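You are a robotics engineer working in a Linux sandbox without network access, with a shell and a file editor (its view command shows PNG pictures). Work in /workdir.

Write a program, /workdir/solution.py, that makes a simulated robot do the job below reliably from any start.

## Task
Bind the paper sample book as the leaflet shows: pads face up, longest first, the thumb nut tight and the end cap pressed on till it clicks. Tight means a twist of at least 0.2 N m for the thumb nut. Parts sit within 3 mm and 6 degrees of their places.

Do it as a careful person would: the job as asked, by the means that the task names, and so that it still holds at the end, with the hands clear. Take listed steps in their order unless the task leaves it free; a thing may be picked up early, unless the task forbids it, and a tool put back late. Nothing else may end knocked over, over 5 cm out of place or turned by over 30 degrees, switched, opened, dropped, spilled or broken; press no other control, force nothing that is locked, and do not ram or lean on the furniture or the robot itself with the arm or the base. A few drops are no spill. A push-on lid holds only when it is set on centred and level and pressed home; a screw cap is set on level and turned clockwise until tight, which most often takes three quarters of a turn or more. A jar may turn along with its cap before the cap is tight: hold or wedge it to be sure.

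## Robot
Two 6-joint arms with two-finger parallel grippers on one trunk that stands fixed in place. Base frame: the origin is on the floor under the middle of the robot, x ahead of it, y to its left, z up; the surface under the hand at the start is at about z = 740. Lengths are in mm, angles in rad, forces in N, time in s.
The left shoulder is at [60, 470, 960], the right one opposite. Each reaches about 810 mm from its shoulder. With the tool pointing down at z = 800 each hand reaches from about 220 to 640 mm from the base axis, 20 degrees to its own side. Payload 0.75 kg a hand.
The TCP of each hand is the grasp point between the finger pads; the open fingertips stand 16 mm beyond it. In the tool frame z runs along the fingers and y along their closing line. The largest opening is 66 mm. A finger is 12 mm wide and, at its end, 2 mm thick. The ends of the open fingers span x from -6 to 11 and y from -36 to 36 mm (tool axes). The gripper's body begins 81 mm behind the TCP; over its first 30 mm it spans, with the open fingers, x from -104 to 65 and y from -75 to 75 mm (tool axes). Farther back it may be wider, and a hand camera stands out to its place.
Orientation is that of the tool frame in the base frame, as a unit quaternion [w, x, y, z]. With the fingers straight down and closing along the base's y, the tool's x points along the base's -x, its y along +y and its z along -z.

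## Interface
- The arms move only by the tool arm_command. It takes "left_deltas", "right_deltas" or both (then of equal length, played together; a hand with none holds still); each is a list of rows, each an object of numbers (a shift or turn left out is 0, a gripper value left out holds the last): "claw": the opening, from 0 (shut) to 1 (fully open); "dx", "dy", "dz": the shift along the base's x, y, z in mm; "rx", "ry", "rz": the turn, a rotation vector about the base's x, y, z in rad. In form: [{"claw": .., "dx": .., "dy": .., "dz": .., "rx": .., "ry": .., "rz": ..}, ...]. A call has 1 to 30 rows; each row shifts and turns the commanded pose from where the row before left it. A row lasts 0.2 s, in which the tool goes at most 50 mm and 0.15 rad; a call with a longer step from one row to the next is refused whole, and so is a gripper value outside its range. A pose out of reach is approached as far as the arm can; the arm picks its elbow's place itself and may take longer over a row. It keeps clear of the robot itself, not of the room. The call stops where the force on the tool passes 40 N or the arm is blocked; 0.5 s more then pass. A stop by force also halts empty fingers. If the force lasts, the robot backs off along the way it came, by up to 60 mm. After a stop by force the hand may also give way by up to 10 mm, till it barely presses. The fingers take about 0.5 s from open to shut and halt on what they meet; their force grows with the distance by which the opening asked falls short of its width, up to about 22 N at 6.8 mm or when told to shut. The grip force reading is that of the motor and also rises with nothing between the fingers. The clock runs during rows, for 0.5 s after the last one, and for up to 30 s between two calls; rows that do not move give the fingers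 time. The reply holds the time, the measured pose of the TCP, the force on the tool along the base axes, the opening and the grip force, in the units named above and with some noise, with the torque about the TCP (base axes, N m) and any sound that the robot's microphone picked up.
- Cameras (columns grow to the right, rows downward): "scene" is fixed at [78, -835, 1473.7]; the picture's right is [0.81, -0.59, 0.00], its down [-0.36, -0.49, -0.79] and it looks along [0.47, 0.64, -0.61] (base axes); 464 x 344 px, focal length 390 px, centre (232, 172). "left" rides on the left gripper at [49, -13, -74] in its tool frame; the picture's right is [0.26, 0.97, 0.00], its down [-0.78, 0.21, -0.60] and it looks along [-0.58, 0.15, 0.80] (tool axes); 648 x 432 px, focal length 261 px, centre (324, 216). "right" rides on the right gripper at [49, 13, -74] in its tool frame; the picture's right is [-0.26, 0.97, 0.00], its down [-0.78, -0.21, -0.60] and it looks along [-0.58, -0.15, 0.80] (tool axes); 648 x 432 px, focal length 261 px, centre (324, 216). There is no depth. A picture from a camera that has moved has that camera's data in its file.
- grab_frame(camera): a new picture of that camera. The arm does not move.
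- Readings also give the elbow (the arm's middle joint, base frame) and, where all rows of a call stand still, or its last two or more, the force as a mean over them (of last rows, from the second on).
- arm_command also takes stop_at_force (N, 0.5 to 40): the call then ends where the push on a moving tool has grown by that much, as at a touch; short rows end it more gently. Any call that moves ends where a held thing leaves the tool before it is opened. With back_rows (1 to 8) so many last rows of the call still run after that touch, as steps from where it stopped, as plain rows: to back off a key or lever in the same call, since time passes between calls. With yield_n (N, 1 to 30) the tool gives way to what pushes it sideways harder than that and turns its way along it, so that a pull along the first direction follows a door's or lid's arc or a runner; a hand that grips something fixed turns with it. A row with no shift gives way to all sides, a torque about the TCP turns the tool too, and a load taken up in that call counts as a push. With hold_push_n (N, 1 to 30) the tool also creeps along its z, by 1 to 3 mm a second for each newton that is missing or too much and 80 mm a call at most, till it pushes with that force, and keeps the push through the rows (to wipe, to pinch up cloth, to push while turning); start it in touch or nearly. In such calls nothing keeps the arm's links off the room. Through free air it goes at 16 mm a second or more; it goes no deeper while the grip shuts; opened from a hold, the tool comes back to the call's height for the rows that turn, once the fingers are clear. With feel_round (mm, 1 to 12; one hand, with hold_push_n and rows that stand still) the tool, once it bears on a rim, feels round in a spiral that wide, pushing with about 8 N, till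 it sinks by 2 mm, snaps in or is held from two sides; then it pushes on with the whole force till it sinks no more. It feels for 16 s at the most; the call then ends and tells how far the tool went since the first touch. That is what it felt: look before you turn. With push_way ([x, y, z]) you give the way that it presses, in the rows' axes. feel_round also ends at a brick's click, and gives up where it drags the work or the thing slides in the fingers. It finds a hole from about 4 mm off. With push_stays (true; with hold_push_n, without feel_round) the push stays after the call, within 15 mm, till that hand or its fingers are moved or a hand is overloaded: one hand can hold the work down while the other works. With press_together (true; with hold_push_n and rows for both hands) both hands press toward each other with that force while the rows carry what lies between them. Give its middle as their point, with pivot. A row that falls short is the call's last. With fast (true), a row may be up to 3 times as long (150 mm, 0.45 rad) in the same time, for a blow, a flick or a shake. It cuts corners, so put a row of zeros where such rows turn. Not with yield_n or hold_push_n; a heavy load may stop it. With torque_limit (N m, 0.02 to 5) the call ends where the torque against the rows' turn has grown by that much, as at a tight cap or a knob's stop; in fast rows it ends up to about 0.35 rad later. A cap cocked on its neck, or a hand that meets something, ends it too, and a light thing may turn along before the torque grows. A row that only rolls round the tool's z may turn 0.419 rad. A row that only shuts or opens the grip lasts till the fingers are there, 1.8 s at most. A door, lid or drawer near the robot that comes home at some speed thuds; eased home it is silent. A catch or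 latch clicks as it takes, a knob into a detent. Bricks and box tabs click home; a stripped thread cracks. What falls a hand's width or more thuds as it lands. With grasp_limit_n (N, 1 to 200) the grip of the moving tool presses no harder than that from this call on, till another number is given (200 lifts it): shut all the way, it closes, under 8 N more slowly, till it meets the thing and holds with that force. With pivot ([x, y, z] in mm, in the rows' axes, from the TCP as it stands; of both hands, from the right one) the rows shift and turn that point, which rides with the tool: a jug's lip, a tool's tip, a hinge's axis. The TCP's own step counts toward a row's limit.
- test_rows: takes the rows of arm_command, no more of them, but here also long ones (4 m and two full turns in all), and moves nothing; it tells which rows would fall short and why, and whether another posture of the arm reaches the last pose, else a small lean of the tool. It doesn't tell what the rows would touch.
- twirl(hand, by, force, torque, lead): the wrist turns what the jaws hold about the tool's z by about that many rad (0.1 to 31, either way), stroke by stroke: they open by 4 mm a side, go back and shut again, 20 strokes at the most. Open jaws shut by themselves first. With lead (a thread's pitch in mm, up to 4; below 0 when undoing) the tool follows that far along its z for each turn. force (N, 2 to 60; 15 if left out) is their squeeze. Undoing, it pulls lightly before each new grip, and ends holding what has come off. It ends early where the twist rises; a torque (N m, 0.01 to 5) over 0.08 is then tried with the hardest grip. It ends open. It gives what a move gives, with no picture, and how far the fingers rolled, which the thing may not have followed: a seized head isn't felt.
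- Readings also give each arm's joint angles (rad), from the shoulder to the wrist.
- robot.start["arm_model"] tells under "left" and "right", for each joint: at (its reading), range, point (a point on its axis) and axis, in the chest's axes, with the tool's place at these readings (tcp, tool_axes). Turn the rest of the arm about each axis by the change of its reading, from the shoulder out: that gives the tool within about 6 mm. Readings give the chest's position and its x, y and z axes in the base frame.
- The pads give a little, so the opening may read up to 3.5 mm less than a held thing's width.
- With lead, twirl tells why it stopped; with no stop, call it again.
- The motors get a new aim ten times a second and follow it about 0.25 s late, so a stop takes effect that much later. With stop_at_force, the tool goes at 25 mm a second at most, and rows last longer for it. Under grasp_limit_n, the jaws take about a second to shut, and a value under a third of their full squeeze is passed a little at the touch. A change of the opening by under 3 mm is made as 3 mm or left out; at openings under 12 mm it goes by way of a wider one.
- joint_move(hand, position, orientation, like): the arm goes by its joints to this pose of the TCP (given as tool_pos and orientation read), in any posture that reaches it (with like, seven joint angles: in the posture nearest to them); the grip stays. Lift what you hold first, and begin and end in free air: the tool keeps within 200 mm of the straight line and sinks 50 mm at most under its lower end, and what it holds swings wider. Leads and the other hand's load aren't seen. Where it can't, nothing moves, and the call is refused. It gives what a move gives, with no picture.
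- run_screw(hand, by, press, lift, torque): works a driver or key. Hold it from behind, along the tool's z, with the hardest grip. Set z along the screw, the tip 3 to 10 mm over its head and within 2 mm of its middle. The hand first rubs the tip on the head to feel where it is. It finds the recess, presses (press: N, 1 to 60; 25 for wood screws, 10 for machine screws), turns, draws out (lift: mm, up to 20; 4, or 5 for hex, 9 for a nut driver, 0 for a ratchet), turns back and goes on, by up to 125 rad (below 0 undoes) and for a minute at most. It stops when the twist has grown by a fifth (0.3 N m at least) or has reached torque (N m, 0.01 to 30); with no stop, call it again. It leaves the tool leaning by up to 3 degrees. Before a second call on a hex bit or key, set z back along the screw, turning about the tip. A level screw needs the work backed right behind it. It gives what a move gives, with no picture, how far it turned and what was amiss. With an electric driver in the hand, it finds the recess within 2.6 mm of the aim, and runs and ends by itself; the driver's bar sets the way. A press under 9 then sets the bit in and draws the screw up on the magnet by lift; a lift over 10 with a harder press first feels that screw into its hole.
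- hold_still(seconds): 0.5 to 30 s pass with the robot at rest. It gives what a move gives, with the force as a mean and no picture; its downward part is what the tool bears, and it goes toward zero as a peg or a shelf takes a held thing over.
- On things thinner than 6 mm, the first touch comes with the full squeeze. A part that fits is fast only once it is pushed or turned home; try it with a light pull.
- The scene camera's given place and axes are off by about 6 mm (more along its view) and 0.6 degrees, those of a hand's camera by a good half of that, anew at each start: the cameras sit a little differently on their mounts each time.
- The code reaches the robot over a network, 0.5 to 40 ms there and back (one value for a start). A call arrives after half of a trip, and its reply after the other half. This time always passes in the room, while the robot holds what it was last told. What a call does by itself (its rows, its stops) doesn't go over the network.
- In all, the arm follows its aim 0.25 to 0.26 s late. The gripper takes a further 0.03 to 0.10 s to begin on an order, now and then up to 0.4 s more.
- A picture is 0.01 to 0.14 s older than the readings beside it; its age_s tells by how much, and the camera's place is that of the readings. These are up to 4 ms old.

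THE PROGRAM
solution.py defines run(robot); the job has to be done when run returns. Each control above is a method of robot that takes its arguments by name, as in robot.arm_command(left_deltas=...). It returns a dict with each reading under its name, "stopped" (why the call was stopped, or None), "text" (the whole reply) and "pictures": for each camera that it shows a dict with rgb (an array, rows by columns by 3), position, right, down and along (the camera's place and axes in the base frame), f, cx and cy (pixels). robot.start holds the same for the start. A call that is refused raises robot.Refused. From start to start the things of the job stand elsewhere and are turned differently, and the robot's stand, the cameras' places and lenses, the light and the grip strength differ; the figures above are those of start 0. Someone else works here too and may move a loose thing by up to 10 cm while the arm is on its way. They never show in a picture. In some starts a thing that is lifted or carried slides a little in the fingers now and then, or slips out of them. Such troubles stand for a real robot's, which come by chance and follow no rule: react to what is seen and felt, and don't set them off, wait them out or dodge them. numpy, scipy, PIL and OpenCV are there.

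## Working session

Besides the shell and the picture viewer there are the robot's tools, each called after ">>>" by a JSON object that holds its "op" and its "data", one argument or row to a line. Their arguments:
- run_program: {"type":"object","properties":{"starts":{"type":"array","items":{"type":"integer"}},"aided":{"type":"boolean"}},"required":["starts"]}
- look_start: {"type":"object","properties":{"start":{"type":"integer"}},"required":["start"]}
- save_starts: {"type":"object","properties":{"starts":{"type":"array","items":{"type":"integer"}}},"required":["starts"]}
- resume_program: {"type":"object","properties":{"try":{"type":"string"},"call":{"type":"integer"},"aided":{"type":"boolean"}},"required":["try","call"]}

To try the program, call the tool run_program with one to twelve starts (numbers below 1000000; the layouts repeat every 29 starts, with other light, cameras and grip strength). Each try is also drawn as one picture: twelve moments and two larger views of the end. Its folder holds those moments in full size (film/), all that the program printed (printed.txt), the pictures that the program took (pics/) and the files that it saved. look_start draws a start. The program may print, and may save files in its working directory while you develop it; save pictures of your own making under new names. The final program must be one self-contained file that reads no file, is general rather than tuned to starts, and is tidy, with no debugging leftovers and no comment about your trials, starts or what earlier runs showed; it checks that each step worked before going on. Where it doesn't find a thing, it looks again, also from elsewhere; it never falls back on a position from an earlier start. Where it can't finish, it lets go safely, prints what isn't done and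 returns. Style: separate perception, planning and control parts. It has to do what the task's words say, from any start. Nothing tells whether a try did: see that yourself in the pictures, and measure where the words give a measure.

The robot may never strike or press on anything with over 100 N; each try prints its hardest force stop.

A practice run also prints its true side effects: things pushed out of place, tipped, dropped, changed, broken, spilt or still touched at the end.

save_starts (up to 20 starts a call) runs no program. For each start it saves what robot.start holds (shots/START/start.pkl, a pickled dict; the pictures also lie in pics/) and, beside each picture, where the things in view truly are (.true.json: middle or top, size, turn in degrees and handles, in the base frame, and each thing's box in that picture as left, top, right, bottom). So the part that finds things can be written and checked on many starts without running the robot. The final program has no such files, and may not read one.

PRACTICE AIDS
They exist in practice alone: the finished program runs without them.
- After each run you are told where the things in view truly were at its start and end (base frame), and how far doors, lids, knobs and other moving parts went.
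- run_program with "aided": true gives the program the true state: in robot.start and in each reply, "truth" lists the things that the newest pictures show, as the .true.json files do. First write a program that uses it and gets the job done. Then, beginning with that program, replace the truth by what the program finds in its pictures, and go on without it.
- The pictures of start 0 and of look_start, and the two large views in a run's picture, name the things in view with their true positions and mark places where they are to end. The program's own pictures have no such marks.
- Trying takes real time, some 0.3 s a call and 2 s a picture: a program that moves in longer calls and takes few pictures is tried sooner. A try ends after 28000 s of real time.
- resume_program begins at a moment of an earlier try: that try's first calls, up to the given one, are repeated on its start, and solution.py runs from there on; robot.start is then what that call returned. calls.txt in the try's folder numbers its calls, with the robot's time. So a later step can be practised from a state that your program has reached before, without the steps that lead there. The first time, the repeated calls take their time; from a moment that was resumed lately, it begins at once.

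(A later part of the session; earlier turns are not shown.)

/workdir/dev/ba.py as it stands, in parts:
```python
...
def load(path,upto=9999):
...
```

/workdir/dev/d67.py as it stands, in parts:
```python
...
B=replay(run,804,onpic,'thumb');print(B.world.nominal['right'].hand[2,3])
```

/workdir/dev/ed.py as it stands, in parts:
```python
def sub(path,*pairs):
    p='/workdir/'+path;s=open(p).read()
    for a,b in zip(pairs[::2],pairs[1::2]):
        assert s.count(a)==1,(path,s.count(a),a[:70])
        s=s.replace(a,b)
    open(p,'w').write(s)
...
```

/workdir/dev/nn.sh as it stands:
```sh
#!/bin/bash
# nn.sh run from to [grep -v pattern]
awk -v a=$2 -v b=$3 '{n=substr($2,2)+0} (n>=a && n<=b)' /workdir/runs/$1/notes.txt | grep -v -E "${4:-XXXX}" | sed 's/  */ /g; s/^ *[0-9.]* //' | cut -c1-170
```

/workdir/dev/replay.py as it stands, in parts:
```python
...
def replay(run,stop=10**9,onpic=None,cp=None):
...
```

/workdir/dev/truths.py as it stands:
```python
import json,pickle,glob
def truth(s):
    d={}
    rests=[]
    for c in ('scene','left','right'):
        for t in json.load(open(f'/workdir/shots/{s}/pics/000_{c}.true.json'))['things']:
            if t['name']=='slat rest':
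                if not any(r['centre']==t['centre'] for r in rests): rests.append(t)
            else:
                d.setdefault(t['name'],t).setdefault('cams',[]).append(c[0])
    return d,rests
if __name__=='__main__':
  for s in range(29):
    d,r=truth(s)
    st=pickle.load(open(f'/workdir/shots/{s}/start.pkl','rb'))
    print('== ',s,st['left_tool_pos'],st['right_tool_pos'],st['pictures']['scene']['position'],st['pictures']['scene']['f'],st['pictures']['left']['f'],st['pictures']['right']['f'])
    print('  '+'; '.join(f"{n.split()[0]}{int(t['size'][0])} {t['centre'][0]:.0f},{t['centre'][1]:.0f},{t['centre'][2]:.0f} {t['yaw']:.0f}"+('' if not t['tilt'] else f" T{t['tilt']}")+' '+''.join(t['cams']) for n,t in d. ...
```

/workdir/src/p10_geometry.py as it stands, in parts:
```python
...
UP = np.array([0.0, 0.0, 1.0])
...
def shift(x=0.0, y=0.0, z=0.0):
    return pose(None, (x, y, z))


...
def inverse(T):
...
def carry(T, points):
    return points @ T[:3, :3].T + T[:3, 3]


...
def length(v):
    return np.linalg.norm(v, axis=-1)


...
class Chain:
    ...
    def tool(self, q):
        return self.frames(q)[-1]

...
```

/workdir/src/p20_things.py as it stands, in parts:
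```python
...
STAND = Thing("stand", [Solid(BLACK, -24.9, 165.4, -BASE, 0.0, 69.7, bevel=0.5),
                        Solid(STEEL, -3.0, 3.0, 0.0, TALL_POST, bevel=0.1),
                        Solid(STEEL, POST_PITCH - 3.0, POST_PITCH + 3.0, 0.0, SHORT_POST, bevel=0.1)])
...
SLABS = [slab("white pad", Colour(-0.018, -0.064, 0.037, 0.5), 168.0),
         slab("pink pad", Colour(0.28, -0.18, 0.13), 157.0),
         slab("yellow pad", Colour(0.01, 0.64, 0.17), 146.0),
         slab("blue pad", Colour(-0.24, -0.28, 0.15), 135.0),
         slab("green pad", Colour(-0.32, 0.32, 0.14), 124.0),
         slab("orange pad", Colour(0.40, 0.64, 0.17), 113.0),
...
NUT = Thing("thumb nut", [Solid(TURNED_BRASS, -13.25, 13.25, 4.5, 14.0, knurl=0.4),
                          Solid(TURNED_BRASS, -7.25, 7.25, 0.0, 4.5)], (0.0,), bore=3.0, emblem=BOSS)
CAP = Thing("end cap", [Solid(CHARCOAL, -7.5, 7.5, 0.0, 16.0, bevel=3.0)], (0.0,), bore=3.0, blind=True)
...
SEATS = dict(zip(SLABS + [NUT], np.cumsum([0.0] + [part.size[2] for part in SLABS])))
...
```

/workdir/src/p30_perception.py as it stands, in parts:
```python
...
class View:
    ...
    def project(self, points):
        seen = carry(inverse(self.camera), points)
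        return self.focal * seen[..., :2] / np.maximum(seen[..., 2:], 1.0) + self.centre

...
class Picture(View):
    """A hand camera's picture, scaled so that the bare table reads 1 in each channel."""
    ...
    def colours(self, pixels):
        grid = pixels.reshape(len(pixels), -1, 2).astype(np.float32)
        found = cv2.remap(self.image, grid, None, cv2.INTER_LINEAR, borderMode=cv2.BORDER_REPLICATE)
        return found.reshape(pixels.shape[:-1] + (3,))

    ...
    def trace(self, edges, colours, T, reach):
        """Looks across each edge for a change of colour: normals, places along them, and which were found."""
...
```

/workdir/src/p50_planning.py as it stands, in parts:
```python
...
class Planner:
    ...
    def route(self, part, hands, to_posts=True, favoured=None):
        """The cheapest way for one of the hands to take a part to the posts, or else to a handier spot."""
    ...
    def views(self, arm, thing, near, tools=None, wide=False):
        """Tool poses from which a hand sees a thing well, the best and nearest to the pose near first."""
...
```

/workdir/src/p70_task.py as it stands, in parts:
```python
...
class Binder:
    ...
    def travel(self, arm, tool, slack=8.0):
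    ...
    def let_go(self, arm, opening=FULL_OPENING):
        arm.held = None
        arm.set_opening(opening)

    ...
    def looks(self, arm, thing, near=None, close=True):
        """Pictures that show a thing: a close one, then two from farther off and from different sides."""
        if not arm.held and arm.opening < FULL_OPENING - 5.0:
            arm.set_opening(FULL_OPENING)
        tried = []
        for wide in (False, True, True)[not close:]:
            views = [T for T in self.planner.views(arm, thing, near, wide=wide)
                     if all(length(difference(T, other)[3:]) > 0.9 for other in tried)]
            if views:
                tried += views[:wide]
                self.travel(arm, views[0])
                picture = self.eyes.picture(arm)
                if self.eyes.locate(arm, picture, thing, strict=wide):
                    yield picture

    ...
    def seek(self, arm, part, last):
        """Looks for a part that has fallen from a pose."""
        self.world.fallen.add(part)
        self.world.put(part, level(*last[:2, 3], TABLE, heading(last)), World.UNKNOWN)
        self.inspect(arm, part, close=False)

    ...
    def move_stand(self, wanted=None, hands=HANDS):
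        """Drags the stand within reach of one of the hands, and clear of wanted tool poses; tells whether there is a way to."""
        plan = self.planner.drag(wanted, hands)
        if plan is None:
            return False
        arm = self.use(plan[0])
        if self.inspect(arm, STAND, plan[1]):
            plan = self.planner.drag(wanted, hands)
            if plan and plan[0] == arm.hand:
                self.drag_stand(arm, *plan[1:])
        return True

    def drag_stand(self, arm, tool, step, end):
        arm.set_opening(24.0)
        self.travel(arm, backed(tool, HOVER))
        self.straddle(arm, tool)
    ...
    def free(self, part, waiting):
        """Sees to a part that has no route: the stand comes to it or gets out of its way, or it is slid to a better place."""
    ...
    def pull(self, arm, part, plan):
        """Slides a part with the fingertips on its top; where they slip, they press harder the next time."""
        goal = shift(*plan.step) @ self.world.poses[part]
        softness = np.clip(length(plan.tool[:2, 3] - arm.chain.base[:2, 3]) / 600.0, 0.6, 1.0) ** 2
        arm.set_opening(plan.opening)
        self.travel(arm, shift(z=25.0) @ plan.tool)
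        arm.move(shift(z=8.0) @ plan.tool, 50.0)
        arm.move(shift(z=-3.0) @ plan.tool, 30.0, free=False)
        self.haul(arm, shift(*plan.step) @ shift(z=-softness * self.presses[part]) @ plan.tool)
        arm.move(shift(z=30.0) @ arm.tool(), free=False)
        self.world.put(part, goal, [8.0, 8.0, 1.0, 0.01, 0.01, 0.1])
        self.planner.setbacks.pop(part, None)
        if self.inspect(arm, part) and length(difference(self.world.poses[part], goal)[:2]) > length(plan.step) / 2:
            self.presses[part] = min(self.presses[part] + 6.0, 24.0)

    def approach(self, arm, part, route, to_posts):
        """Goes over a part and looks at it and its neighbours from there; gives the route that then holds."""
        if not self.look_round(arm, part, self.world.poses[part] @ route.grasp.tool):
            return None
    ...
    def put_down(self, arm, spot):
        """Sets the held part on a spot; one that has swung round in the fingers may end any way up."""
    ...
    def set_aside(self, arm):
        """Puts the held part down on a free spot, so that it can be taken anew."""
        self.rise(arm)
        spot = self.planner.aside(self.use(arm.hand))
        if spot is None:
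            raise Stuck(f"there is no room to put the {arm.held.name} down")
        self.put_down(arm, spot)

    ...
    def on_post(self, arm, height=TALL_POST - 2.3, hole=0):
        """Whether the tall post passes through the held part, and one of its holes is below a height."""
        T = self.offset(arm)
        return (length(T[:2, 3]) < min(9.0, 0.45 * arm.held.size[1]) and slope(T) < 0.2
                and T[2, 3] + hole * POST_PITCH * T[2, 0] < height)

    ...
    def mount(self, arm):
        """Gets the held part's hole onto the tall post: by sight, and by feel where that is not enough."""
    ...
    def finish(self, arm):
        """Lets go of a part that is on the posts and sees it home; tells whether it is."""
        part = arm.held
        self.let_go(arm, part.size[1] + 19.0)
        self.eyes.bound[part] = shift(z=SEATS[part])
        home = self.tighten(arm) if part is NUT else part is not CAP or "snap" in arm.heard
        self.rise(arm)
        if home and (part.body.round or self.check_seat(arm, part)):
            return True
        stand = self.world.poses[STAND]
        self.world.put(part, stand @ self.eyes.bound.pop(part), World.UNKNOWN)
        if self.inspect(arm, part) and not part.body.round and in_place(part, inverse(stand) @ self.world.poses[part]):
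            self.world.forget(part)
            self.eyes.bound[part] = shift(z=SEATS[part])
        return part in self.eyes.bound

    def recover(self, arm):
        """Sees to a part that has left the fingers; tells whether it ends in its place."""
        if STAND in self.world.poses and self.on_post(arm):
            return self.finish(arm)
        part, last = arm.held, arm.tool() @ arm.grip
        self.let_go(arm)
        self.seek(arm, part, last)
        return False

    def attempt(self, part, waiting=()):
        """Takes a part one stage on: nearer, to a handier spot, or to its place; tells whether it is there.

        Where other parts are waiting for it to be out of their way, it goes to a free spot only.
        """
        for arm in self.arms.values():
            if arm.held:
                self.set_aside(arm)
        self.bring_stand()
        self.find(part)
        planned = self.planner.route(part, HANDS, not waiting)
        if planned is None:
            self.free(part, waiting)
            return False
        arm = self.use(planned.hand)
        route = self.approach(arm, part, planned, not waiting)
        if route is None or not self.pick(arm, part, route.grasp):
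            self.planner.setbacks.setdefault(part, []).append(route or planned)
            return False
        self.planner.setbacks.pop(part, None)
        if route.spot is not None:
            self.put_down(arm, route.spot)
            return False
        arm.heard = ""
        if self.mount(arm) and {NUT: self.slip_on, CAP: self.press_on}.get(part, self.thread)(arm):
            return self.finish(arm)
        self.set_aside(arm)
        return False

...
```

```bash
cd /workdir; cat dev/trace.py dev/sm.py dev/replay.py dev/lib.py dev/ed.py mk.sh; cat dev/e2.py
```

```text
# ---- development only ----
import pickle as _pickle, time as _time, functools as _ft, traceback as _tb
np.set_printoptions(precision=2,suppress=True,linewidth=200)
class Recorder:
    def __init__(s,robot):
        s._r=robot; s.start=robot.start; s.Refused=robot.Refused; s.log=[('start',{},robot.start,0.)]; s.t=0; s.notes=[]; s.moves=[]; s.seen={}
    def __getattr__(s,name):
        f=getattr(s._r,name)
        def call(**kw):
            try: r=f(**kw)
            except s.Refused as e:
                s.log.append((name,kw,'refused: '+str(e),0)); note('REFUSED',name,str(e)[:150]); raise
            s.log.append((name,kw,r,_time.process_time())); s.t=r.get('time_s',s.t)
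            ex=[l for l in r.get('text','').split('\n') if l and not l.startswith(('left','right','chest','time','stops so','truth'))]
            if ex and name!='grab_frame': note('!',name,*ex)
            for t in r.get('truth',[]):
                c=np.r_[t['centre'],t['yaw'],t['tilt']];n=t['name']
                if not any(k in n for k in('sample','cover','clamp p','thumb','end cap')): continue
                o=s.seen.get(n);s.seen[n]=c
                if o is not None and (np.abs(c-o)>[1.5,1.5,1.5,2.5,2.5]).any(): note('T',n.split()[0] if 'stand' not in n else 'stand',o,'->',c)
            return r
        return call
_R=None;_depth=[0]
def note(*a):
    _R.notes.append(f"{_R.t:6.1f} #{len(_R.log)-1:<4d}"+' '*_depth[0]+' '.join(_f(x) for x in a))
def _f(x):
    if isinstance(x,Thing): return x.name.split()[0]
    if isinstance(x,Arm): return x.hand[0].upper()
    if isinstance(x,Route): return f"route[{x.hand} c{x.cost:.1f} {_g(x.grasp)} {'' if x.spot is None else _f(x.spot)}]"
    if isinstance(x,Grasp): return _g(x)
    if isinstance(x,Pull): return f'pull[{x.hand} {_f(x.tool)} {x.step} {_f(x.blocker)}]'
    if isinstance(x,Sighting): return f"sh{x.share:.2f} sc{x.score:.2f} sp{x.spill:.2f} mk{x.marks:.2f}"
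    if isinstance(x,Picture): return 'pic'
    if isinstance(x,np.ndarray) and x.shape==(4,4): return f"({x[0,3]:.1f},{x[1,3]:.1f},{x[2,3]:.1f} y{np.degrees(heading(x)):.1f} s{np.degrees(min(slope(x),np.pi-slope(x))):.1f})"
    if isinstance(x,float): return f"{x:.2f}"
    if isinstance(x,(list,tuple)): return '['+' '.join(_f(y) for y in x[:5])+']'
    return str(x)
def _g(g):
    d=-g.tool[:3,2];return f"x{g.tool[0,3]:.0f} lean{np.degrees(np.arcsin(g.tool[2,0])):.0f} turn{np.degrees(np.arctan2(-g.tool[0,1],g.tool[1,1])):.0f} w{g.width:.0f}"
def _wrap(cls,name,after=None,enter=True):
    f=getattr(cls,name,None)
    if f is None: return
    def g(self,*a,**k):
        if enter: note('>',name,*a)
        _depth[0]+=1
        try: r=f(self,*a,**k)
        finally: _depth[0]-=1
        x=after(self,r,*a,**k) if after else [r]
        if x is not None and (after or r is not None): note('<',name,*x)
        return r
    setattr(cls,name,g)
_D=np.array([1,1,1,57.3,57.3,57.3])
for _n in 'bind sweep inspect drag_stand haul free move_stand pull approach pick recover put_down aim thread check_seat press_on set_aside turn_over restore_stand tighten withdraw'.split(): _wrap(Binder,_n)
_wrap(Binder,'line_up',lambda s,r,arm,*a,**k:[difference(s.offset(arm),np.eye(4))*_D],False)
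_wrap(Binder,'reached',lambda s,r,arm,h,*a,**k:[h,r,difference(s.offset(arm),np.eye(4))*_D if arm.held else ''],False)
_tn=Arm.turn
def _tn2(s,turns,*a,**k):
    q=s.q;_tn(s,turns,*a,**k);note('turn',(turns*1e3).round(1),'err',((s.q-q-turns)*1e3).round(1),s.chain.jacobian(q)[:3]@(s.q-q-turns))
Arm.turn=_tn2
import io as _io,os as _os
class _P(_pickle.Pickler):
    def persistent_id(s,o):
        if isinstance(o,Thing): return 'T'+o.name
        if isinstance(o,Recorder): return 'R'
        if isinstance(o,Planner): return 'P'
        if isinstance(o,type) and globals().get(o.__name__) is o and o.__module__==World.__module__: return 'C'+o.__name__
class _U(_pickle.Unpickler):
    def persistent_load(s,i): return _R if i=='R' else None if i=='P' else globals()[i[1:]] if i[0]=='C' else {t.name:t for t in THINGS+[POST]}[i[1:]]
    def find_class(s,m,n): return globals()[n] if n in('World','Arm','Eyes','Chain','Floor','Route','Grasp') else super().find_class(m,n)
def checkpoint(B,name):
    b=_io.BytesIO();_P(b).dump(dict(vars(B)));import zlib;open(f'cp_{name}.pkl','wb').write(zlib.compress(b.getvalue(),1));note('checkpoint',name)
def restore(path):
    B=Binder.__new__(Binder);vars(B).update(_U(_io.BytesIO(__import__('zlib').decompress(open(path,'rb').read()))).load());B.planner=Planner(B.world,B.eyes);return B
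_bd=Binder.bind
def _bd2(s,part):
    if part not in s.eyes.bound: checkpoint(s,part.name.split()[0])
    return _bd(s,part)
Binder.bind=_bd2
_wrap(World,'observe',lambda s,r,hand,th,g:[hand[0],th,g,s.poses[th]],False)
_wrap(Arm,'set_opening',lambda s,r,o:[s,float(o),s.opening] if o==0 else None,False)
_wrap(Arm,'move',lambda s,r,goal,*a,**k:[s,goal,r*_D,s.reply[s.hand+'_force']],False)
_mg=Eyes.measure_grip
def _mg2(s,arm,pic,*a,**k):
    g0=arm.grip;r=_mg(s,arm,pic,*a,**k);note('grip',r,difference(inverse(g0)@arm.grip,np.eye(4))*_D,'tip',carry(inverse(arm.grip),FINGERTIP));return r
Eyes.measure_grip=_mg2
_ln=Arm.learn
def _ln2(s,aim,way):
    _R.moves.append((s.hand,len(_R.log)-1,s._before,aim,way,s.q,s.lag.copy()));_ln(s,aim,way)
Arm.learn=_ln2
_fo=Arm.follow
def _fo2(s,*a,**k):
    s._before=s.q;return _fo(s,*a,**k)
Arm.follow=_fo2
_wrap(Planner,'pull',None,False);_wrap(Arm,'feel_round');_wrap(Eyes,'on_stand',lambda s,r,arm,pic,part,*a:[part,None if r is None else difference(r.pose,np.eye(4))*_D,r and r.side],False)
_wrap(Arm,'roll',lambda s,r,a,*x,**k:[float(a),r,s.q[5],s.twist(),s.opening],False)
_wrap(Arm,'press',lambda s,r,f:[f,s.tool(),s.reply[s.hand+'_force'],s.heard],False)
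_ft0=Picture.fit
def _ft2(s,thing,*a):
    r=_ft0(s,thing,*a)
    if _VERBOSE and r: note('  fit',thing,r,r.pose)
    return r
_VERBOSE=False
Picture.fit=_ft2
_run=run
def run(robot):
    global _R
    _R=Recorder(robot)
    try: _run(_R)
    except Exception: note(_tb.format_exc());print(_tb.format_exc()[-600:])
    finally:
        open('notes.txt','w').write('\n'.join(_R.notes)+'\n')
        _pickle.dump(_R.seen,open('seen.pkl','wb'));_pickle.dump(_R.log,open('log.pkl','wb'));_pickle.dump(_R.moves,open('moves.pkl','wb'));print('cpu',round(_time.process_time()))
"""summary of runs: verdict from the truth, retries and anomalies"""
import sys,re,glob,pickle,numpy as np,os
np.set_printoptions(precision=1,suppress=True,linewidth=200)
ORD='white pink yellow blue green orange purple cream red cover clamp thumb end'.split()
LEN=[168,157,146,135,124,113,102,91,80,70,56]
def verdict(d):
    last=pickle.load(open(d+'/seen.pkl','rb')) if os.path.exists(d+'/seen.pkl') else None
    if not last: return '?'
    g={('stand' if 'stand' in k else k.split()[0]):v for k,v in last.items()};S=g['stand'];a=np.radians(S[3]);R=np.array([[np.cos(a),np.sin(a)],[-np.sin(a),np.cos(a)]]);bad=[]
    Z=[757.5+7*k for k in range(9)]+[819.5,825,835,853];X=[l/2-14 for l in LEN]+[0,0]
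    for n,x,z in zip(ORD,X,Z):
        if n not in g: bad.append(n+'?');continue
        p=g[n];e=np.r_[R@(p[:2]-S[:2])+[70.2-x,0],p[2]-z];y=(p[3]-S[3]+180)%360-180
        if n=='clamp': y=(y+90)%180-90
        if n in('thumb','end'): y=0
        if np.abs(e).max()>3.0 or abs(y)>4 or p[4]>4 or (n=='end' and p[2]>853): bad.append(f'{n}{e}y{y}t{p[4]}')
    return 'OK' if not bad else 'BAD '+' '.join(bad[:3])+(' ...' if len(bad)>3 else '')
for pat in sys.argv[1:]:
  for d in sorted(glob.glob(f'/workdir/runs/{pat}*'),key=lambda d:(d.split('/')[-1][:3],int(d.split('start')[1]))):
    N=open(d+'/notes.txt').read().split('\n');part=None;ev=[];cnt={};picks=-99
    for l in N:
        m=re.match(r'\s*([\d.]+) #(\d+) *(.*)',l)
        if not m:
            if 'Error' in l: ev.append(l)
            continue
        i,t=m.group(2),m.group(3)
        def add(x): ev.append(f'{part}#{i}:{x}')
        if t.startswith('> bind'): part=t.split()[2][:3];picks=0
        if t.startswith('> pick'):
            picks+=1
            if picks>2: add('pick%d'%picks)
        if t.startswith('< reached') and 'False' in t: add('miss'+t.split()[2][:2])
        if t.startswith(('> sweep','> pull','> drag','> feel','> set_aside','> turn_over','> restore','> recover')) and part: add(t.split()[1])
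        if t.startswith('< aim False') or t.startswith('< check_seat False'): add(t.split()[1]+'F')
        if t.startswith('grip False'): add('gripF')
        if t.startswith('grip True'):
            v=np.array(re.search(r'\[(.*?)\]',t).group(1).split(),float)
            if np.abs(v[:3]).max()>3.0 or np.abs(v[3:]).max()>4: add(f'slid{np.abs(v[:3]).max():.0f}mm{np.abs(v[3:]).max():.0f}deg')
        if t.startswith('!') and not any(k in t for k in('snap','torque grew','since the first')): add(t[2:90].replace('arm_command','').replace('the commanded pose is now the measured one',''))
        if t.startswith('T '):
            n=t.split()[1];o,c=[np.array(x.split(),float) for x in re.findall(r'\[(.*?)\]',t)]
            if (n[:3]!=part and np.abs(o-c)[:3].max()>6 and (n=='stand' or c[2]<757 and o[2]<757 and n!='white')) or (c[4]>30 and o[4]<=30 and c[2]<775): add(f'T {n}{o}->{c}')
    print(d.split('/')[-1],N[-2].split()[0],verdict(d),open(d+'/printed.txt').read().strip().replace('\n',' | ')[-200:]);print('    ','; '.join(ev[:40]))
"""replay a logged run through the current sources; hooks may be added by the importer"""
from lib import *
import lib,os
class Done(BaseException): pass
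class Fake:
    class Refused(Exception): pass
    def __init__(s,run,stop=10**9):
        s.L=pickle.load(open(f'/workdir/runs/{run}/log.pkl','rb'));s.i=0;s.start=s.L[0][2];s.stop=stop
    def __getattr__(s,name):
        def call(**kw):
            s.i+=1
            if s.i>=len(s.L) or s.i>s.stop: raise Done
            n,k,r,_=s.L[s.i]
            if n!=name: print('diverged at',s.i,name,n);raise Done
            if isinstance(r,str): raise s.Refused(r)
            return r
        return call
def replay(run,stop=10**9,onpic=None,cp=None):
    import re
    R=Fake(run,stop)
    if cp:
        R.i=int(re.search(r'#(\d+) +checkpoint '+cp,open(f'/workdir/runs/{run}/notes.txt').read()).group(1));B=load_cp(f'{run}/cp_{cp}.pkl',R)
        B.work=lambda:[B.bind(p) for p in PARTS if p not in B.eyes.bound]
    else: B=Binder(R)
    lib.note=lib.checkpoint=lambda *a:None
    if onpic:
        f=B.eyes.picture
        def g(arm,*a,**k):
            p=f(arm,*a,**k);onpic(R.i,B,arm,p);return p
        B.eyes.picture=g
    try: B.work()
    except (Done,Stuck): pass
    return B
import io,zlib
def load_cp(path,R=None):
    class U(pickle.Unpickler):
        def persistent_load(s,i): return R if i=='R' else None if i=='P' else getattr(lib,i[1:]) if i[0]=='C' else {t.name:t for t in THINGS+[POST]}[i[1:]]
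        def find_class(s,m,n): return getattr(lib,n) if n in('World','Arm','Eyes','Chain','Floor','Route','Grasp') else super().find_class(m,n)
    B=Binder.__new__(Binder);vars(B).update(U(io.BytesIO(zlib.decompress(open('/workdir/runs/'+path,'rb').read()))).load());B.planner=Planner(B.world,B.eyes);return B
def at(B,run,i,_c={}):
    """picture i of a run, seen with the state B"""
    if run not in _c: _c[run]=pickle.load(open(f'/workdir/runs/{run}/log.pkl','rb'))
    L=_c[run];hand=L[i][1]['camera'];arm=B.arms[hand]
    j=max(k for k in range(i) if isinstance(L[k][2],dict) and hand+'_tool_pos' in L[k][2]);arm.read(L[j][2])
    class R:
        def grab_frame(s,**k): return L[i][2]
    arm.swaying=False;B.eyes.robot=R();return arm,B.eyes.picture(arm)
import glob,pickle,json,sys,time
for _f in sorted(glob.glob(__import__('os').environ.get('SRC','/workdir/src')+'/p*.py')): exec(compile(open(_f).read(),_f,'exec'))
np.set_printoptions(precision=2,suppress=True,linewidth=170)
def qT(r,h):
    q=r[h+'_orientation'];return pose(Rotation.from_quat([q[1],q[2],q[3],q[0]]).as_matrix(),r[h+'_tool_pos'])
def camT(p): return from_axes([p['right'],p['down'],p['along']],p['position'])
def start(s): return pickle.load(open(f'/workdir/shots/{s}/start.pkl','rb'))
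def true_poses(things):
    out={}
    for t in things:
        for th in THINGS:
            if (t['name'].split()[0]==th.name.split()[0] and t['name'].split()[-1]==th.name.split()[-1]) or (th is STAND and 'stand' in t['name']):
                T=level(*t['centre'],np.radians(t['yaw']))@shift(-th.body.middle[0]);T[2,3]=t['foot_top_z'][0]-th.body.low[2];out[th]=T
    return out
def truth_at(s):
    return true_poses([t for c in('scene','left','right') for t in json.load(open(f'/workdir/shots/{s}/pics/000_{c}.true.json'))['things']])
def draw(pic,sights,scale=2,mask=True):
    im=np.clip(pic.image*170,0,255).astype(np.uint8)
    if mask: im[pic.clear==0,2]=np.maximum(im[pic.clear==0,2],80)
    im=cv2.resize(im,None,fx=scale,fy=scale,interpolation=cv2.INTER_CUBIC)[:,:,::-1].copy()
    for f in sights:
        if f is None: continue
        for u,m in zip(pic.project(carry(f.pose,f.edges.points)),f.matched):
            cv2.circle(im,tuple(np.round((u+.5)*scale-.5).astype(int).tolist()),1,(0,255,0) if m else (0,0,255),-1)
    return im
def sheet(ims,cols,out='/workdir/v/m.png'):
    ims=list(ims)
    while len(ims)%cols: ims.append(ims[0]*0)
    cv2.imwrite(out,np.vstack([np.hstack(ims[i:i+cols]) for i in range(0,len(ims),cols)]))
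def sub(path,*pairs):
    p='/workdir/'+path;s=open(p).read()
    for a,b in zip(pairs[::2],pairs[1::2]):
        assert s.count(a)==1,(path,s.count(a),a[:70])
        s=s.replace(a,b)
    open(p,'w').write(s)
def between(path,a,b,new):
    p='/workdir/'+path;s=open(p).read();assert s.count(a)==1,(s.count(a),a);i=s.index(a);j=s.index(b,i+len(a)) if b else len(s);open(p,'w').write(s[:i]+new+s[j:])
#!/bin/bash
cd /workdir; cat src/p*.py dev/trace.py $1 > solution.py; python3 -m py_compile solution.py; python3 -m pyflakes solution.py 2>/dev/null | head
from ed import *
G='src/p10_geometry.py';V='src/p30_perception.py';E='src/p45_eyes.py';P='src/p50_planning.py';T='src/p70_task.py'
sub(G,'''        self.zero = np.zeros(6)
''','''        self.zero = np.zeros(6)
        self.barred = []  # postures that the arm has failed to get to
''')
sub(P,'''HAND_CORNERS = np.array([[0.0, 75, -81], [0, -75, -81], [55, 0, -65], [-104, 0, -111], [-28, 0, -81], [0, 36, 10], [0, -36, 10]])''',
'''HAND_CORNERS = np.array([[0.0, 75, -81], [0, -75, -81], [55, 0, -65], [-104, 0, -111], [-28, 0, -81], [0, 36, 10], [0, -36, 10],
                         [0, 0, -200]])''',
'''0.2 * q[..., 3] ** 2)
''','''0.2 * q[..., 3] ** 2)
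    cost += sum(10.0 * (np.abs(q - barred)[..., :5].max(axis=-1) < 0.25) for barred in chain.barred)
''')
sub(V,'''        for mouth in thing.mouths(eye):
            spots = carry''','''        for load in thing.solids[LOAD:]:
            spots = carry(T, load.middle + (load.skin() - load.middle) * [0.7, 0.7, 1.0])
            spots = spots[self.shows(spots, others)]
            marks += [min(1.0, self.fill(load.colour, self.project(spots)) / 0.4)] if len(spots) > 5 else []
        for mouth in thing.mouths(eye):
            spots = carry''',
'''        light = np.log(self.colours(self.project(rows)).mean(axis=-1) + 0.03).mean(axis=-1)
        marked = np.abs(light @ [1.0, -2.0, 1.0]).max() > emblem.least
''','''        pixels = self.project(rows)
        light = np.log(self.colours(pixels).mean(axis=-1) + 0.03).mean(axis=-1)
        marked = np.abs(light @ [1.0, -2.0, 1.0]).max() > emblem.least
        if thing.labelled and not marked and length(pixels[:, 0] - pixels[:, 2]).min() < LEGIBLE:
            return 0
''',
'''OUTLINE, FOOT''','''LEGIBLE = 6.0  # px across the rows in which lettering is looked for, from which on it cannot be missed
OUTLINE, FOOT''',
'''    def facing(self, thing, sighting, screens):
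        """The sighting, turned over if it is of a lettered part that shows its other face."""
        if sighting and thing.labelled''','''    def facing(self, thing, sighting, screens, fallen):
        """The sighting, turned over if it is of a lettered part that has fallen and shows its other face."""
        if fallen and sighting and thing.labelled''',
'''self.fit(thing, guess, spread, screens), screens)''','''self.fit(thing, guess, spread, screens), screens, fallen)''')
sub(E,'''        return picture.facing(look, picture.fit(look, self.world.poses[thing], spread, screens), screens)''',
'''        sighting = picture.fit(look, self.world.poses[thing], spread, screens)
        return picture.facing(look, sighting, screens, thing in self.world.fallen)''',
'''    def locate(self, arm, picture, thing, strict=False):
        """Looks for a loose thing, first where it was and then, if it should show there, in the whole picture."""''',
'''    def locate(self, arm, picture, thing, strict=False, shown=0.1):
        """Looks for a loose thing where it was and then in the whole picture, if that share of it should show there."""''',
'''< (0.6 if strict else 0.1):''','''< shown:''',
'''thing, strict=True)''','''thing, strict=True, shown=0.6)''',
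'''        """Takes in where the stand has got to, which a part on its post may have pushed, as far as it shows."""''',
'''        """Takes in where the stand has got to, which a part on its post may have pushed; tells whether it shows."""''',
'''        self.confirm(arm, picture, STAND)
''','''        return self.confirm(arm, picture, STAND)
''')
sub(T,'''class Binder:''','''class Blocked(Stuck):
    """An arm does not get where it is sent."""


class Binder:''',
'''        for _ in range(6):  # the joints' friction alone may stop a swing
            if all(arm.swing(q) for q in self.planner.path(arm, arm.chain.solve(tool)[0])):''',
'''        goal = arm.chain.solve(tool)[0]
        for _ in range(6):  # the joints' friction alone may stop a swing
            if all(arm.swing(q) for q in self.planner.path(arm, goal)):''',
'''        raise Stuck(f"the {arm.hand} arm's way is blocked")''','''        arm.nominal.barred.append(goal)
        raise Blocked(f"the {arm.hand} arm's way is blocked")''',
'''    def reached(self, arm, height, hole=0):
        """Looks whether the held part has got down the posts to a height, and where that has left the stand."""''',
'''    def reached(self, arm, height=TALL_POST - 2.3, hole=0):
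        """Looks whether the held part has got down the posts below a height, and where that has left the stand."""''',
'''self.on_post(arm, height + 2.2, hole)''','''self.on_post(arm, height, hole)''',
'''self.reached(arm, TALL_POST - 4.5)''','''self.reached(arm)''',
'''past, aside, turns = SHORT_POST - 4.5,''','''past, aside, turns = SHORT_POST - 2.0,''',
'''            if gripped and self.eyes.confirm(arm, picture, STAND):''',
'''            if gripped and (self.eyes.confirm(arm, picture, STAND) or self.eyes.locate(arm, picture, STAND, strict=True)):''',
'''            if "snap" not in arm.heard:
''','''            if "snap" not in arm.heard and self.offset(arm)[2, 3] > SEATS[CAP] - 8.0:
''',
'''            self.eyes.follow_stand(arm, picture)
            seen = self.eyes.on_stand(arm, picture, NUT, nut, [2.0, 2.0, 3.0] + [0.005] * 3)
            nut = shift(*seen.pose[:3, 3]) if seen else nut
''','''            followed = self.eyes.follow_stand(arm, picture)
            seen = self.eyes.on_stand(arm, picture, NUT, nut, [2.0, 2.0, 3.0] + [0.005] * 3)
            nut = shift(*seen.pose[:3, 3]) if seen else nut
            if not followed and length(nut[:2, 3]) > 1.5:  # the post is where its nut is
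                self.eyes.follow_stand(arm, picture, nut[:2, 3])
                nut = shift(z=nut[2, 3])
''',
'''                    self.eyes.bound[part] = part.turned_over(seen.pose)
''','''                    self.eyes.bound[part] = part.turned_over(seen.pose)
                    self.world.fallen.add(part)
''',
'''        self.bring_stand()
        self.find(part)
''','''        for arm in self.arms.values():
            if arm.held:
                self.set_aside(arm)
        self.bring_stand()
        self.find(part)
''',
'''            try:
                home = self.attempt(part)
            except Dropped as drop:
                home = self.recover(*drop.args)
            if home:
                return
''','''            with suppress(Blocked):
                try:
                    self.attempt(part)
                except Dropped as drop:
                    self.recover(*drop.args)
            if part in self.eyes.bound:
                return
''')
```

```bash
cd /workdir/dev; cat > e3.py <<'EOF'
from ed import *
T='src/p70_task.py'
sub(T,'''                tried += views[:wide]
                self.travel(arm, views[0])
                picture = self.eyes.picture(arm)
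''','''                tried += views[:wide]
                with suppress(Blocked):
                    self.travel(arm, views[0])
                picture = self.eyes.picture(arm)
''',
'''        """Lets go of a part that is on the posts and sees it home; tells whether it is."""''',
'''        """Lets go of a part that is on the posts and sees it home; where it is not, it counts as loose again."""''',
'''            return True
        stand = self.world.poses[STAND]
''','''            return
        stand = self.world.poses[STAND]
''',
'''            self.eyes.bound[part] = shift(z=SEATS[part])
        return part in self.eyes.bound
''','''            self.eyes.bound[part] = shift(z=SEATS[part])
''',
'''        """Sees to a part that has left the fingers; tells whether it ends in its place."""
        if STAND in self.world.poses and self.on_post(arm):
            return self.finish(arm)
        part, last = arm.held, arm.tool() @ arm.grip
        self.let_go(arm)
        self.seek(arm, part, last)
        return False
''','''        """Sees to a part that has left the fingers."""
        if STAND in self.world.poses and self.on_post(arm):
            self.finish(arm)
        else:
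            part, last = arm.held, arm.tool() @ arm.grip
            self.let_go(arm)
            self.seek(arm, part, last)

    def fit_on(self, arm):
        """Brings the held part onto the posts; where it does not go on, it is put down to be taken anew."""
        arm.heard = ""
        if self.mount(arm) and {NUT: self.slip_on, CAP: self.press_on}.get(arm.held, self.thread)(arm):
            self.finish(arm)
        else:
            self.set_aside(arm)
''',
'''or to its place; tells whether it is there.''','''or to its place.''',
'''            self.free(part, waiting)
            return False
''','''            self.free(part, waiting)
            return
''',
'''            return False
        self.planner.setbacks.pop(part, None)
        if route.spot is not None:
            self.put_down(arm, route.spot)
            return False
        arm.heard = ""
        if self.mount(arm) and {NUT: self.slip_on, CAP: self.press_on}.get(part, self.thread)(arm):
            return self.finish(arm)
        self.set_aside(arm)
        return False
''','''            return
        self.planner.setbacks.pop(part, None)
        if route.spot is None:
            self.fit_on(arm)
        else:
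            self.put_down(arm, route.spot)
''')
sub('dev/trace.py',"lambda s,r,arm,h,*a,**k:[h,r,","lambda s,r,arm,h=97.7,*a,**k:[h,r,")
sub('dev/replay.py',"B.planner=Planner(B.world,B.eyes);return B","B.planner=Planner(B.world,B.eyes)\n    for c in B.world.nominal.values(): c.barred=getattr(c,'barred',[])\n    return B")
EOF
python3 e3.py; cd ..; ./mk.sh; cd dev; cat r5.py; cat d67.py; cat k11.py; cat l1.py; cat l2.py
```

```text
from lib import *
import truths
def fake(s):
    st=start(s);W=World({h:Chain(st['arm_model'][h],st['chest position']) for h in('left','right')});W.poses=truth_at(s)
    class E:
        bound={};floor=Floor();rails=np.zeros((0,3))
        def places(s): return list(W.poses.items())
    e=E();e.floor.bare[:]=1;e.floor.bare[e.floor.cells[...,0]<195]=0
    for r in truths.truth(s)[1]:
        T=level(*r['centre'],np.radians(r['yaw']));c=carry(inverse(T),e.floor.cells.reshape(-1,3)).reshape(e.floor.cells.shape)
        e.floor.bare[(np.abs(c[...,0])<r['size'][0]/2)&(np.abs(c[...,1])<r['size'][1]/2)]=0
    return W,Planner(W,e)
def att(W,P,p,out,waiting=()):
    r=P.route(p,list(W.nominal),not waiting)
    if r is None:
        t=time.time();u=P.pull(p,waiting)
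        if u is None: out.append(p.name[:3]+':NOPULL');return True
        if u.blocker: out.append(f'[{p.name[:3]}<');att(W,P,u.blocker,out,(*waiting,p));out.append(']');return False
        out.append(f"{p.name[:3]}:PULL{length(u.step):.0f}(l{np.pi-slope(u.tool):.1f} sp{W.chain(u.hand).solve(u.tool)[1]:.0f} {time.time()-t:.0f}s)");W.poses[p]=shift(*u.step)@W.poses[p];return False
    out.append(p.name[:3]+f":{r.hand[0]}{'s' if r.spot is not None else ''}{r.cost:.0f}")
    if r.spot is not None: W.poses[p]=r.spot;return False
    return True
if __name__=='__main__':
  for s in map(int,sys.argv[1:]) if sys.argv[1:] else range(29):
    W,P=fake(s);out=[]
    if not any(P.can_bind(h,W.poses[STAND]) for h in W.nominal):
        d=P.drag();out.append('drag '+(f'{d[0]} {d[2][:2].round()}' if d else 'NONE'))
        if d: W.poses[STAND]=d[-1]
    for p in PARTS:
        if p not in W.poses: continue
        for k in range(8):
            if att(W,P,p,out): break
        del W.poses[p]
    print(s,' '.join(o for o in out if len(o)>6 or ':' not in o),flush=True)
from replay import *
run='042_start67'
def onpic(i,B,arm,p):
    if i in(656,658,669,791,795,800,803):
        look=B.eyes.look_of(STAND);sc=B.eyes.screens(STAND,arm)
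        if STAND in B.world.poses:
            s=B.eyes.expected(arm,p,STAND);print(i,'exp',s and (s.share,s.score,s.spill,s.marks,s.pose[:2,3],np.degrees(heading(s.pose))))
        if i in(800,803,791):
          for purity,body in product((0.5,0.9,0.2),look.solids[:1]+look.solids[LOAD:]):
            for g in p.guesses(look,body,purity):
                sh=p.edges(look,g,sc)[1];s=p.fit(look,g,[14.,14,20,.05,.05,.08],sc) if sh>.15 else None
                print('   ',purity,body is look.body,g[:2,3],round(np.degrees(heading(g))),round(sh,2),s and (np.array([s.share,s.score,s.spill,s.marks]),s.pose[:3,3],round(np.degrees(heading(s.pose)))))
B=replay(run,804,onpic,'thumb');print(B.world.nominal['right'].hand[2,3])
"""replay runs; dump rectified label patches of accepted sightings"""
from replay import *
import lib,sys,re
from k9_truth import truth_of
XS=np.arange(0.5,26,1.0);YS=np.arange(-22,22.1,1.0)
def go(run):
    out=[];ob=lib.World.observe;os_=lib.Eyes.on_stand;cur={}
    def onpic(i,B,arm,p): cur.update(i=i,B=B,p=p,arm=arm)
    def rec(kind,th,g):
        if not th.labelled: return
        B,p=cur['B'],cur['p'];t,age=truth_of(B.robot,th)
        if t is None or age>0: return
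        eye=carry(inverse(g.pose),p.eye);steep=unit(eye-th.body.middle)[2]
        pts=carry(g.pose,np.array([[th.body.high[0]-x,y,th.size[2]*(steep>0)] for x in XS for y in YS]))
        sh=p.shows(pts,B.eyes.screens(th,cur['arm'])(g.pose)).reshape(len(XS),-1)
        px=p.project(pts).reshape(len(XS),-1,2)
        if length(carry(g.pose,th.body.middle)-t['centre'])>25: return
        out.append(dict(run=run,i=cur['i'],kind=kind,name=th.name,side=g.side,score=g.score,d=length(p.eye-g.pose[:3,3]),steep=steep,up=t['tilt']<90,
            patch=p.colours(px),shown=sh,scale=length(px[11,22]-px[0,22])/11))
    def o(s,hand,th,g):
        rec('loose',th,g);return ob(s,hand,th,g)
    def n(s,arm,p,part,guess,spread):
        g=p.fit(part,s.world.poses[STAND]@guess,spread,s.screens(part,arm))
        if g and g.score>.45: rec('seat',part,g)
        return os_(s,arm,p,part,guess,spread)
    lib.World.observe=o;lib.Eyes.on_stand=n
    R=Fake(run);B=Binder(R);lib.note=lib.checkpoint=lambda *a:None
    f=B.eyes.picture
    def g(arm):
        p=f(arm);onpic(R.i,B,arm,p);return p
    B.eyes.picture=g
    if run.startswith('039'):
        class RR:
            log=[];
            @property
            def seen(s):
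                d={}
                for j in range(R.i+1):
                    r=R.L[j][2]
                    if isinstance(r,dict):
                        for t in r.get('truth',[]): d[t['name']]=np.r_[t['centre'],t['yaw'],t['tilt']]
                return {k:v for k,v in d.items() if any(w in k for w in('sample','cover','clamp p','thumb','end cap'))}
        lib._R=RR();exec(open('x_flip.py').read(),vars(lib))
    try: B.work()
    except (Done,Stuck): pass
    lib.World.observe=ob;lib.Eyes.on_stand=os_
    pickle.dump(out,open(f'/workdir/dev/labels/{run}.pkl','wb'));print(run,R.i,len(out),sum(not o['up'] for o in out),flush=True)
for run in sys.argv[1:]: go(run)
import pickle,glob,numpy as np,cv2
D=[d for f in sorted(glob.glob('labels/0*.pkl')) for d in pickle.load(open(f,'rb'))]
D=[d for d in D if d['steep']!=0 and abs(d['steep'])>.55]
for d in D: d['marked']=d['up'];d['L']=np.log(d['patch'].mean(-1)+.03)
def tile(d):
    im=np.clip(d['patch']/np.median(d['patch'].mean(-1))*140,0,255).astype(np.uint8)[:,:,::-1].copy();im[~d['shown']]=(255,0,255)
    im=cv2.resize(im,None,fx=3,fy=3,interpolation=cv2.INTER_NEAREST);cv2.putText(im,f"{d['d']:.0f} {d['side']} {d['name'][:3]}",(2,72),0,.4,(255,255,255),1);return np.pad(im,((1,1),(1,1),(0,0)))
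def show(S,c=14):
    ims=[tile(d) for d in S]
    while len(ims)%c: ims.append(ims[0]*0)
    cv2.imwrite('/workdir/v/m.png',np.vstack([np.hstack(ims[i:i+c]) for i in range(0,len(ims),c)]))
if __name__=='__main__':
    rng=np.random.default_rng(0)
    up=[d for d in D if d['up'] and d['shown'].mean()>.6];dn=[d for d in D if not d['up'] and d['shown'].mean()>.6];print(len(up),len(dn))
    show(sorted([up[k] for k in rng.permutation(len(up))[:98]],key=lambda d:d['d'])+sorted(dn,key=lambda d:d['d']))
from l1 import *
np.set_printoptions(precision=3,suppress=True,linewidth=200)
def row(d,x,ys):
    k=int(x-.5);return d['L'][k,ys+22].mean(),d['shown'][k,ys+22].all()
def feat(d,xs,gap,spans):
    v=[]
    for x in xs:
        for ys in spans:
            r=[row(d,x+k*gap,ys) for k in range(3)]
            if all(s for _,s in r): v.append(r[0][0]-2*r[1][0]+r[2][0])
    if len(v)<len(xs)*len(spans)/2: return None
    return np.abs(v).max()
two=[np.arange(-16,3,2),np.arange(-2,17,2)];one=[np.arange(-14,15,2)]
for nm,a in dict(a=((3.5,5.5),5,two),b=((3.5,5.5),6,two),c=((3.5,5.5,7.5),5,two),d=((3.5,6.5),5,two),e=((3.5,6.5),6,two)).items():
    for cov in (0,1):
      for near in (1,0):
        S=[d for d in D if d['name'].startswith('cov')==cov and (d['d']<300)==near]
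        u=np.sort([f for d in S if d['up'] and (f:=feat(d,*a)) is not None]);n=np.sort([f for d in S if not d['up'] and (f:=feat(d,*a)) is not None])
        print(nm,'cover' if cov else 'pads ','near' if near else 'far ',len(u),u[:5],np.percentile(u,[5,50]),'| blank',len(n),n[-5:])
```

```bash
cd /workdir/dev; cat > l3.py <<'EOF'
from l1 import *
np.set_printoptions(precision=3,suppress=True,linewidth=200)
def row(d,x,ys):
    k=int(x-.5);return d['L'][k,ys+22].mean(),d['shown'][k,ys+22].all()
def feat(d,xs,gap,spans):
    v=[]
    for x in xs:
        for ys in spans:
            r=[row(d,x+k*gap,ys) for k in range(3)]
            if all(s for _,s in r): v.append(r[0][0]-2*r[1][0]+r[2][0])
    if len(v)<len(xs)*len(spans)/2: return None
    return np.abs(v).max()
two=[np.arange(-16,3,2),np.arange(-2,17,2)]
for lo,hi in((0,.4),(.4,.5),(.5,.6),(.6,.7),(.7,.8),(.8,1),(1,1.5),(1.5,9)):
    S=[d for d in D if not d['name'].startswith('cov') and lo<=d['scale']<hi]
    u=np.sort([f for d in S if d['up'] and (f:=feat(d,(3.5,5.5),5,two)) is not None]);n=np.sort([f for d in S if not d['up'] and (f:=feat(d,(3.5,5.5),5,two)) is not None])
    print(lo,hi,len(u),u[:5],np.percentile(u,[5,50]) if len(u) else '','| blank',len(n),n[-3:])
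EOF
python3 l3.py; cat > d66.py <<'EOF'
from replay import *
import lib
sc=lib.Picture.side_check
cur={}
def s2(s,thing,T,others):
    r=sc(s,thing,T,others)
    if thing is SLABS[0]:
        rows=carry(T,thing.emblem.rows+7*UP*(carry(inverse(T),s.eye)[2]>0));px=s.project(rows);light=np.log(s.colours(px).mean(-1)+.03).mean(-1)
        print(cur.get('i'),r,length(px[:,0]-px[:,2]).min().round(1),np.abs(light@[1,-2,1]).max().round(3),s.raw[tuple(px[0,1,0].round().astype(int)[::-1].clip(0,[431,647]))],T[:3,3],T[2,2].round(1))
    return r
lib.Picture.side_check=s2
replay('042_start66',85,lambda i,B,a,p:cur.update(i=i))
EOF
SRC=/workdir/old/src_042 python3 d66.py | tail -30
```

```text
0 0.4 6 [0.077 0.083 0.091 0.111 0.128] [0.078 0.101] | blank 0 []
0.4 0.5 38 [0.094 0.109 0.123 0.124 0.126] [0.121 0.174] | blank 0 []
0.5 0.6 172 [0.087 0.115 0.115 0.119 0.12 ] [0.137 0.199] | blank 0 []
0.6 0.7 208 [0.108 0.124 0.126 0.133 0.142] [0.154 0.218] | blank 2 [0.009 0.018]
0.7 0.8 187 [0.139 0.143 0.149 0.15  0.152] [0.156 0.226] | blank 2 [0.01  0.011]
0.8 1 193 [0.112 0.121 0.131 0.133 0.135] [0.161 0.218] | blank 7 [0.016 0.019 0.032]
1 1.5 270 [0.107 0.119 0.119 0.124 0.137] [0.162 0.235] | blank 24 [0.037 0.037 0.806]
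1.5 9 153 [0.116 0.146 0.147 0.149 0.151] [0.167 0.246] | blank 23 [0.019 0.022 0.046]
10 1 6.8 0.39 [177.97 176.85 179.11] [568.12 -17.   754.81] 1.0
10 1 7.4 0.285 [162.47 160.64 163.39] [554.89 122.44 751.58] 1.0
13 0 8.7 0.213 [152.74 150.52 153.57] [552.85 120.69 753.62] 1.0
23 1 8.5 0.227 [150.75 149.52 155.02] [557.73 122.16 748.73] 1.0
26 1 7.1 0.225 [159.45 158.3  164.47] [548.58 126.29 754.44] 1.0
51 0 27.6 0.004 [166.5  164.67 166.9 ] [553.   131.92 755.83] 1.0
56 0 20.2 0.004 [162.28 161.34 163.79] [553.09 129.43 752.53] 1.0
62 0 26.7 0.008 [163.44 162.04 163.26] [552.42 130.23 782.02] 1.0
69 0 26.7 0.01 [125.   124.67 128.34] [332.12  48.41 776.67] 1.0
77 -1 5.8 0.007 [158.52 157.9  166.93] [330.67  51.28 742.75] 1.0
77 1 5.8 0.007 [158.91 157.46 165.65] [330.7   51.49 749.88] -1.0
82 0 22.9 0.009 [149.12 147.28 146.04] [330.43  51.29 748.66] -1.0
```

```bash
cd /workdir/dev; timeout 560 python3 r5.py 2>&1 | tail -32
```

```text
0 whi:ls11 [pin< ora:rs10 ] pin:PULL64(l0.5 sp62 0s) blu:ls11 gre:ls10 pur:ls11 [red< cov:PULL64(l0.5 sp80 0s) ] [red< cov:ls11 ] red:PULL136(l0.7 sp30 0s) red:ls13 thu:rs9
1 whi:ls12 pin:PULL16(l0.4 sp77 0s) blu:ls16 pur:ls10 red:ls10 cov:ls10 thu:ls11 end:rs11
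2 whi:ls12 [pin< ora:rs10 ] [pin< thu:rs10 ] pin:PULL72(l0.5 sp65 0s) blu:PULL88(l0.6 sp54 0s) blu:ls12 gre:ls11 pur:ls11 red:ls11 cov:ls11 cla:rs10 end:rs10
Traceback (most recent call last):
  File "/workdir/dev/r5.py", line 27, in <module>
    d=P.drag();out.append('drag '+(f'{d[0]} {d[2][:2].round()}' if d else 'NONE'))
TypeError: Planner.drag() missing 2 required positional arguments: 'wanted' and 'hands'
```

```bash
cd /workdir/dev; sed -i 's/P.drag()/P.drag(None,HANDS)/' r5.py; cat raw.py; python3 - <<'EOF'
import pickle,cv2,numpy as np
L=pickle.load(open('/workdir/runs/042_start66/log.pkl','rb'))
ims=[]
for i in (77,82):
    p=list(L[i][2]['pictures'].values())[0]['rgb'];ims.append(p[:,:,::-1])
cv2.imwrite('/workdir/v/m.png',cv2.resize(np.hstack(ims),None,fx=1.5,fy=1.5,interpolation=cv2.INTER_CUBIC))
EOF
./nn.sh 042_start66 60 90 'turn \['
```

```text
"""raw.py run:i,j,k ... -> sheet of raw pictures"""
import sys,pickle,cv2,numpy as np
ims=[]
for a in sys.argv[1:]:
    run,ids=a.split(':');L=pickle.load(open(f'/workdir/runs/{run}/log.pkl','rb'))
    for i in map(int,ids.split(',')):
        while L[i][0]!='grab_frame': i+=1
        im=L[i][2]['pictures'][L[i][1]['camera']]['rgb'][:,:,::-1].copy();cv2.putText(im,f'{run[-7:]} {i} {L[i][1]["camera"]}',(5,420),0,.6,(0,255,255),1);ims.append(im)
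c=3 if len(ims)>4 else 2
while len(ims)%c: ims.append(ims[0]*0)
cv2.imwrite('/workdir/v/m.png',np.vstack([np.hstack(ims[i:i+c]) for i in range(0,len(ims),c)]))
#60 < set_opening L 0.00 46.80
#61 T white [556. 50. 756. -85. 0.] -> [555. 51. 786. -85. 0.]
#61 < move L (560.1,70.5,801.3 y-84.3 s34.4) [-1.88 1.05 -5.08 0.26 0.48 -0.13] [23.40 -14.20 -7.40]
#62 grip True [ 0.3 0.11 -0.3 0.08 -0.13 -0.03] tip [69.73 0.21 2.97]
#62 < pick True
#62 > put_down L (332.0,50.0,740.0 y90.0 s0.0)
#63 T white [555. 51. 786. -85. 0.] -> [553. 51. 870. -85. 1.]
#64 REFUSED joint_move it found no way there; nothing moved
#65 T white [553. 51. 870. -85. 1.] -> [408. 68. 833. 178. 24.]
#66 T white [408. 68. 833. 178. 24.] -> [328. 115. 876. 90. 1.]
#67 T white [328. 115. 876. 90. 1.] -> [332. 109. 795. 90. 2.]
#68 T white [332. 109. 795. 90. 2.] -> [328. 113. 779. 90. 0.]
#68 < move L (331.9,108.9,789.4 y90.2 s34.3) [-0.04 -1.51 1.31 -0.23 0.07 0.27] [-0.40 0.10 4.50]
#69 grip True [0.01 0.11 0.05 0.03 0.08 0.04] tip [69.71 0.05 3.02]
#70 T white [328. 113. 779. 90. 0.] -> [329. 112. 753. 90. 0.]
#70 < move L (332.0,108.9,764.4 y90.2 s34.3) [ 1.51 -2.59 0.31 -0.28 -0.3 0.32] [-3.80 8.30 3.60]
#71 T white [329. 112. 753. 90. 0.] -> [328. 115. 746. 89. 0.]
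#71 < move L (332.0,108.9,754.7 y90.2 s34.3) [ 0.35 -0.49 1.8 -0.18 -0.07 0.07] [2.50 -3.90 3.60]
#72 T white [328. 115. 746. 89. 0.] -> [328. 115. 743. 89. 0.]
#73 < move L (332.4,83.2,793.7 y90.3 s34.2) [0.51 1.34 2.81 0.19 0.08 0.08] [-12.50 21.70 2.80]
#74 > approach R white route[right c2.4 x3 lean-11 turn-0 w48 ] True
#74 > inspect R white (332.4,52.3,759.6 y-89.9 s11.3)
#76 < move R (332.4,70.2,812.2 y-90.0 s17.2) [-0.55 -1.49 -2.74 -0.32 0.11 0.12] [-9.20 -16.70 2.30]
#77 < observe r white sh0.99 sc0.87 sp0.67 mk1.00 (330.7,51.5,749.9 y89.9 s2.2)
#77 < inspect pic
#81 < move R (330.9,20.5,795.3 y89.7 s32.2) [-0.12 0.15 -0.75 -0.06 0.17 0.25] [-0.70 0.00 4.20]
#82 < observe r white sh0.47 sc1.00 sp0.39 mk1.00 (330.8,54.1,747.1 y90.1 s0.0)
#82 < approach route[right c14.9 x-7 lean-34 turn-0 w48 (335.8,-444.4,850.5 y-30.0 s45.8)]
#82 > pick R white x-7 lean-34 turn-0 w48
#83 < move R (330.8,38.9,765.7 y90.1 s34.3) [ 0.15 -2.66 -2.66 -0.23 0.22 -0.33] [-7.90 -12.50 6.40]
#84 < move R (330.8,42.9,760.0 y90.1 s34.3) [-0.18 -0.45 0.01 -0.22 -0.16 0.14] [-9.00 -15.50 5.80]
#85 < move R (330.8,46.8,754.2 y90.1 s34.3) [ 0.54 0.88 1.44 0.03 -0.43 0.18] [-10.30 -17.80 9.60]
#87 T white [328. 115. 743. 89. 0.] -> [326. 115. 744. 89. 1.]
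#87 < set_opening R 0.00 47.20
#88 T white [326. 115. 744. 89. 1.] -> [326. 116. 776. 89. 0.]
#88 < move R (328.2,49.9,790.3 y90.5 s34.5) [ 0.24 0.92 -3.66 -0.06 -0.04 0.22] [9.50 15.60 -9.70]
#89 grip True [ 0.1 0.14 -1.08 0.09 -0.39 -0.15] tip [ 6.54 -0.14 4.18]
#89 < pick True
#89 > put_down R (335.8,-444.4,850.5 y-30.0 s45.8)
#90 T white [326. 116. 776. 89. 0.] -> [ 325. 118. 1001. 90. 0.]
```

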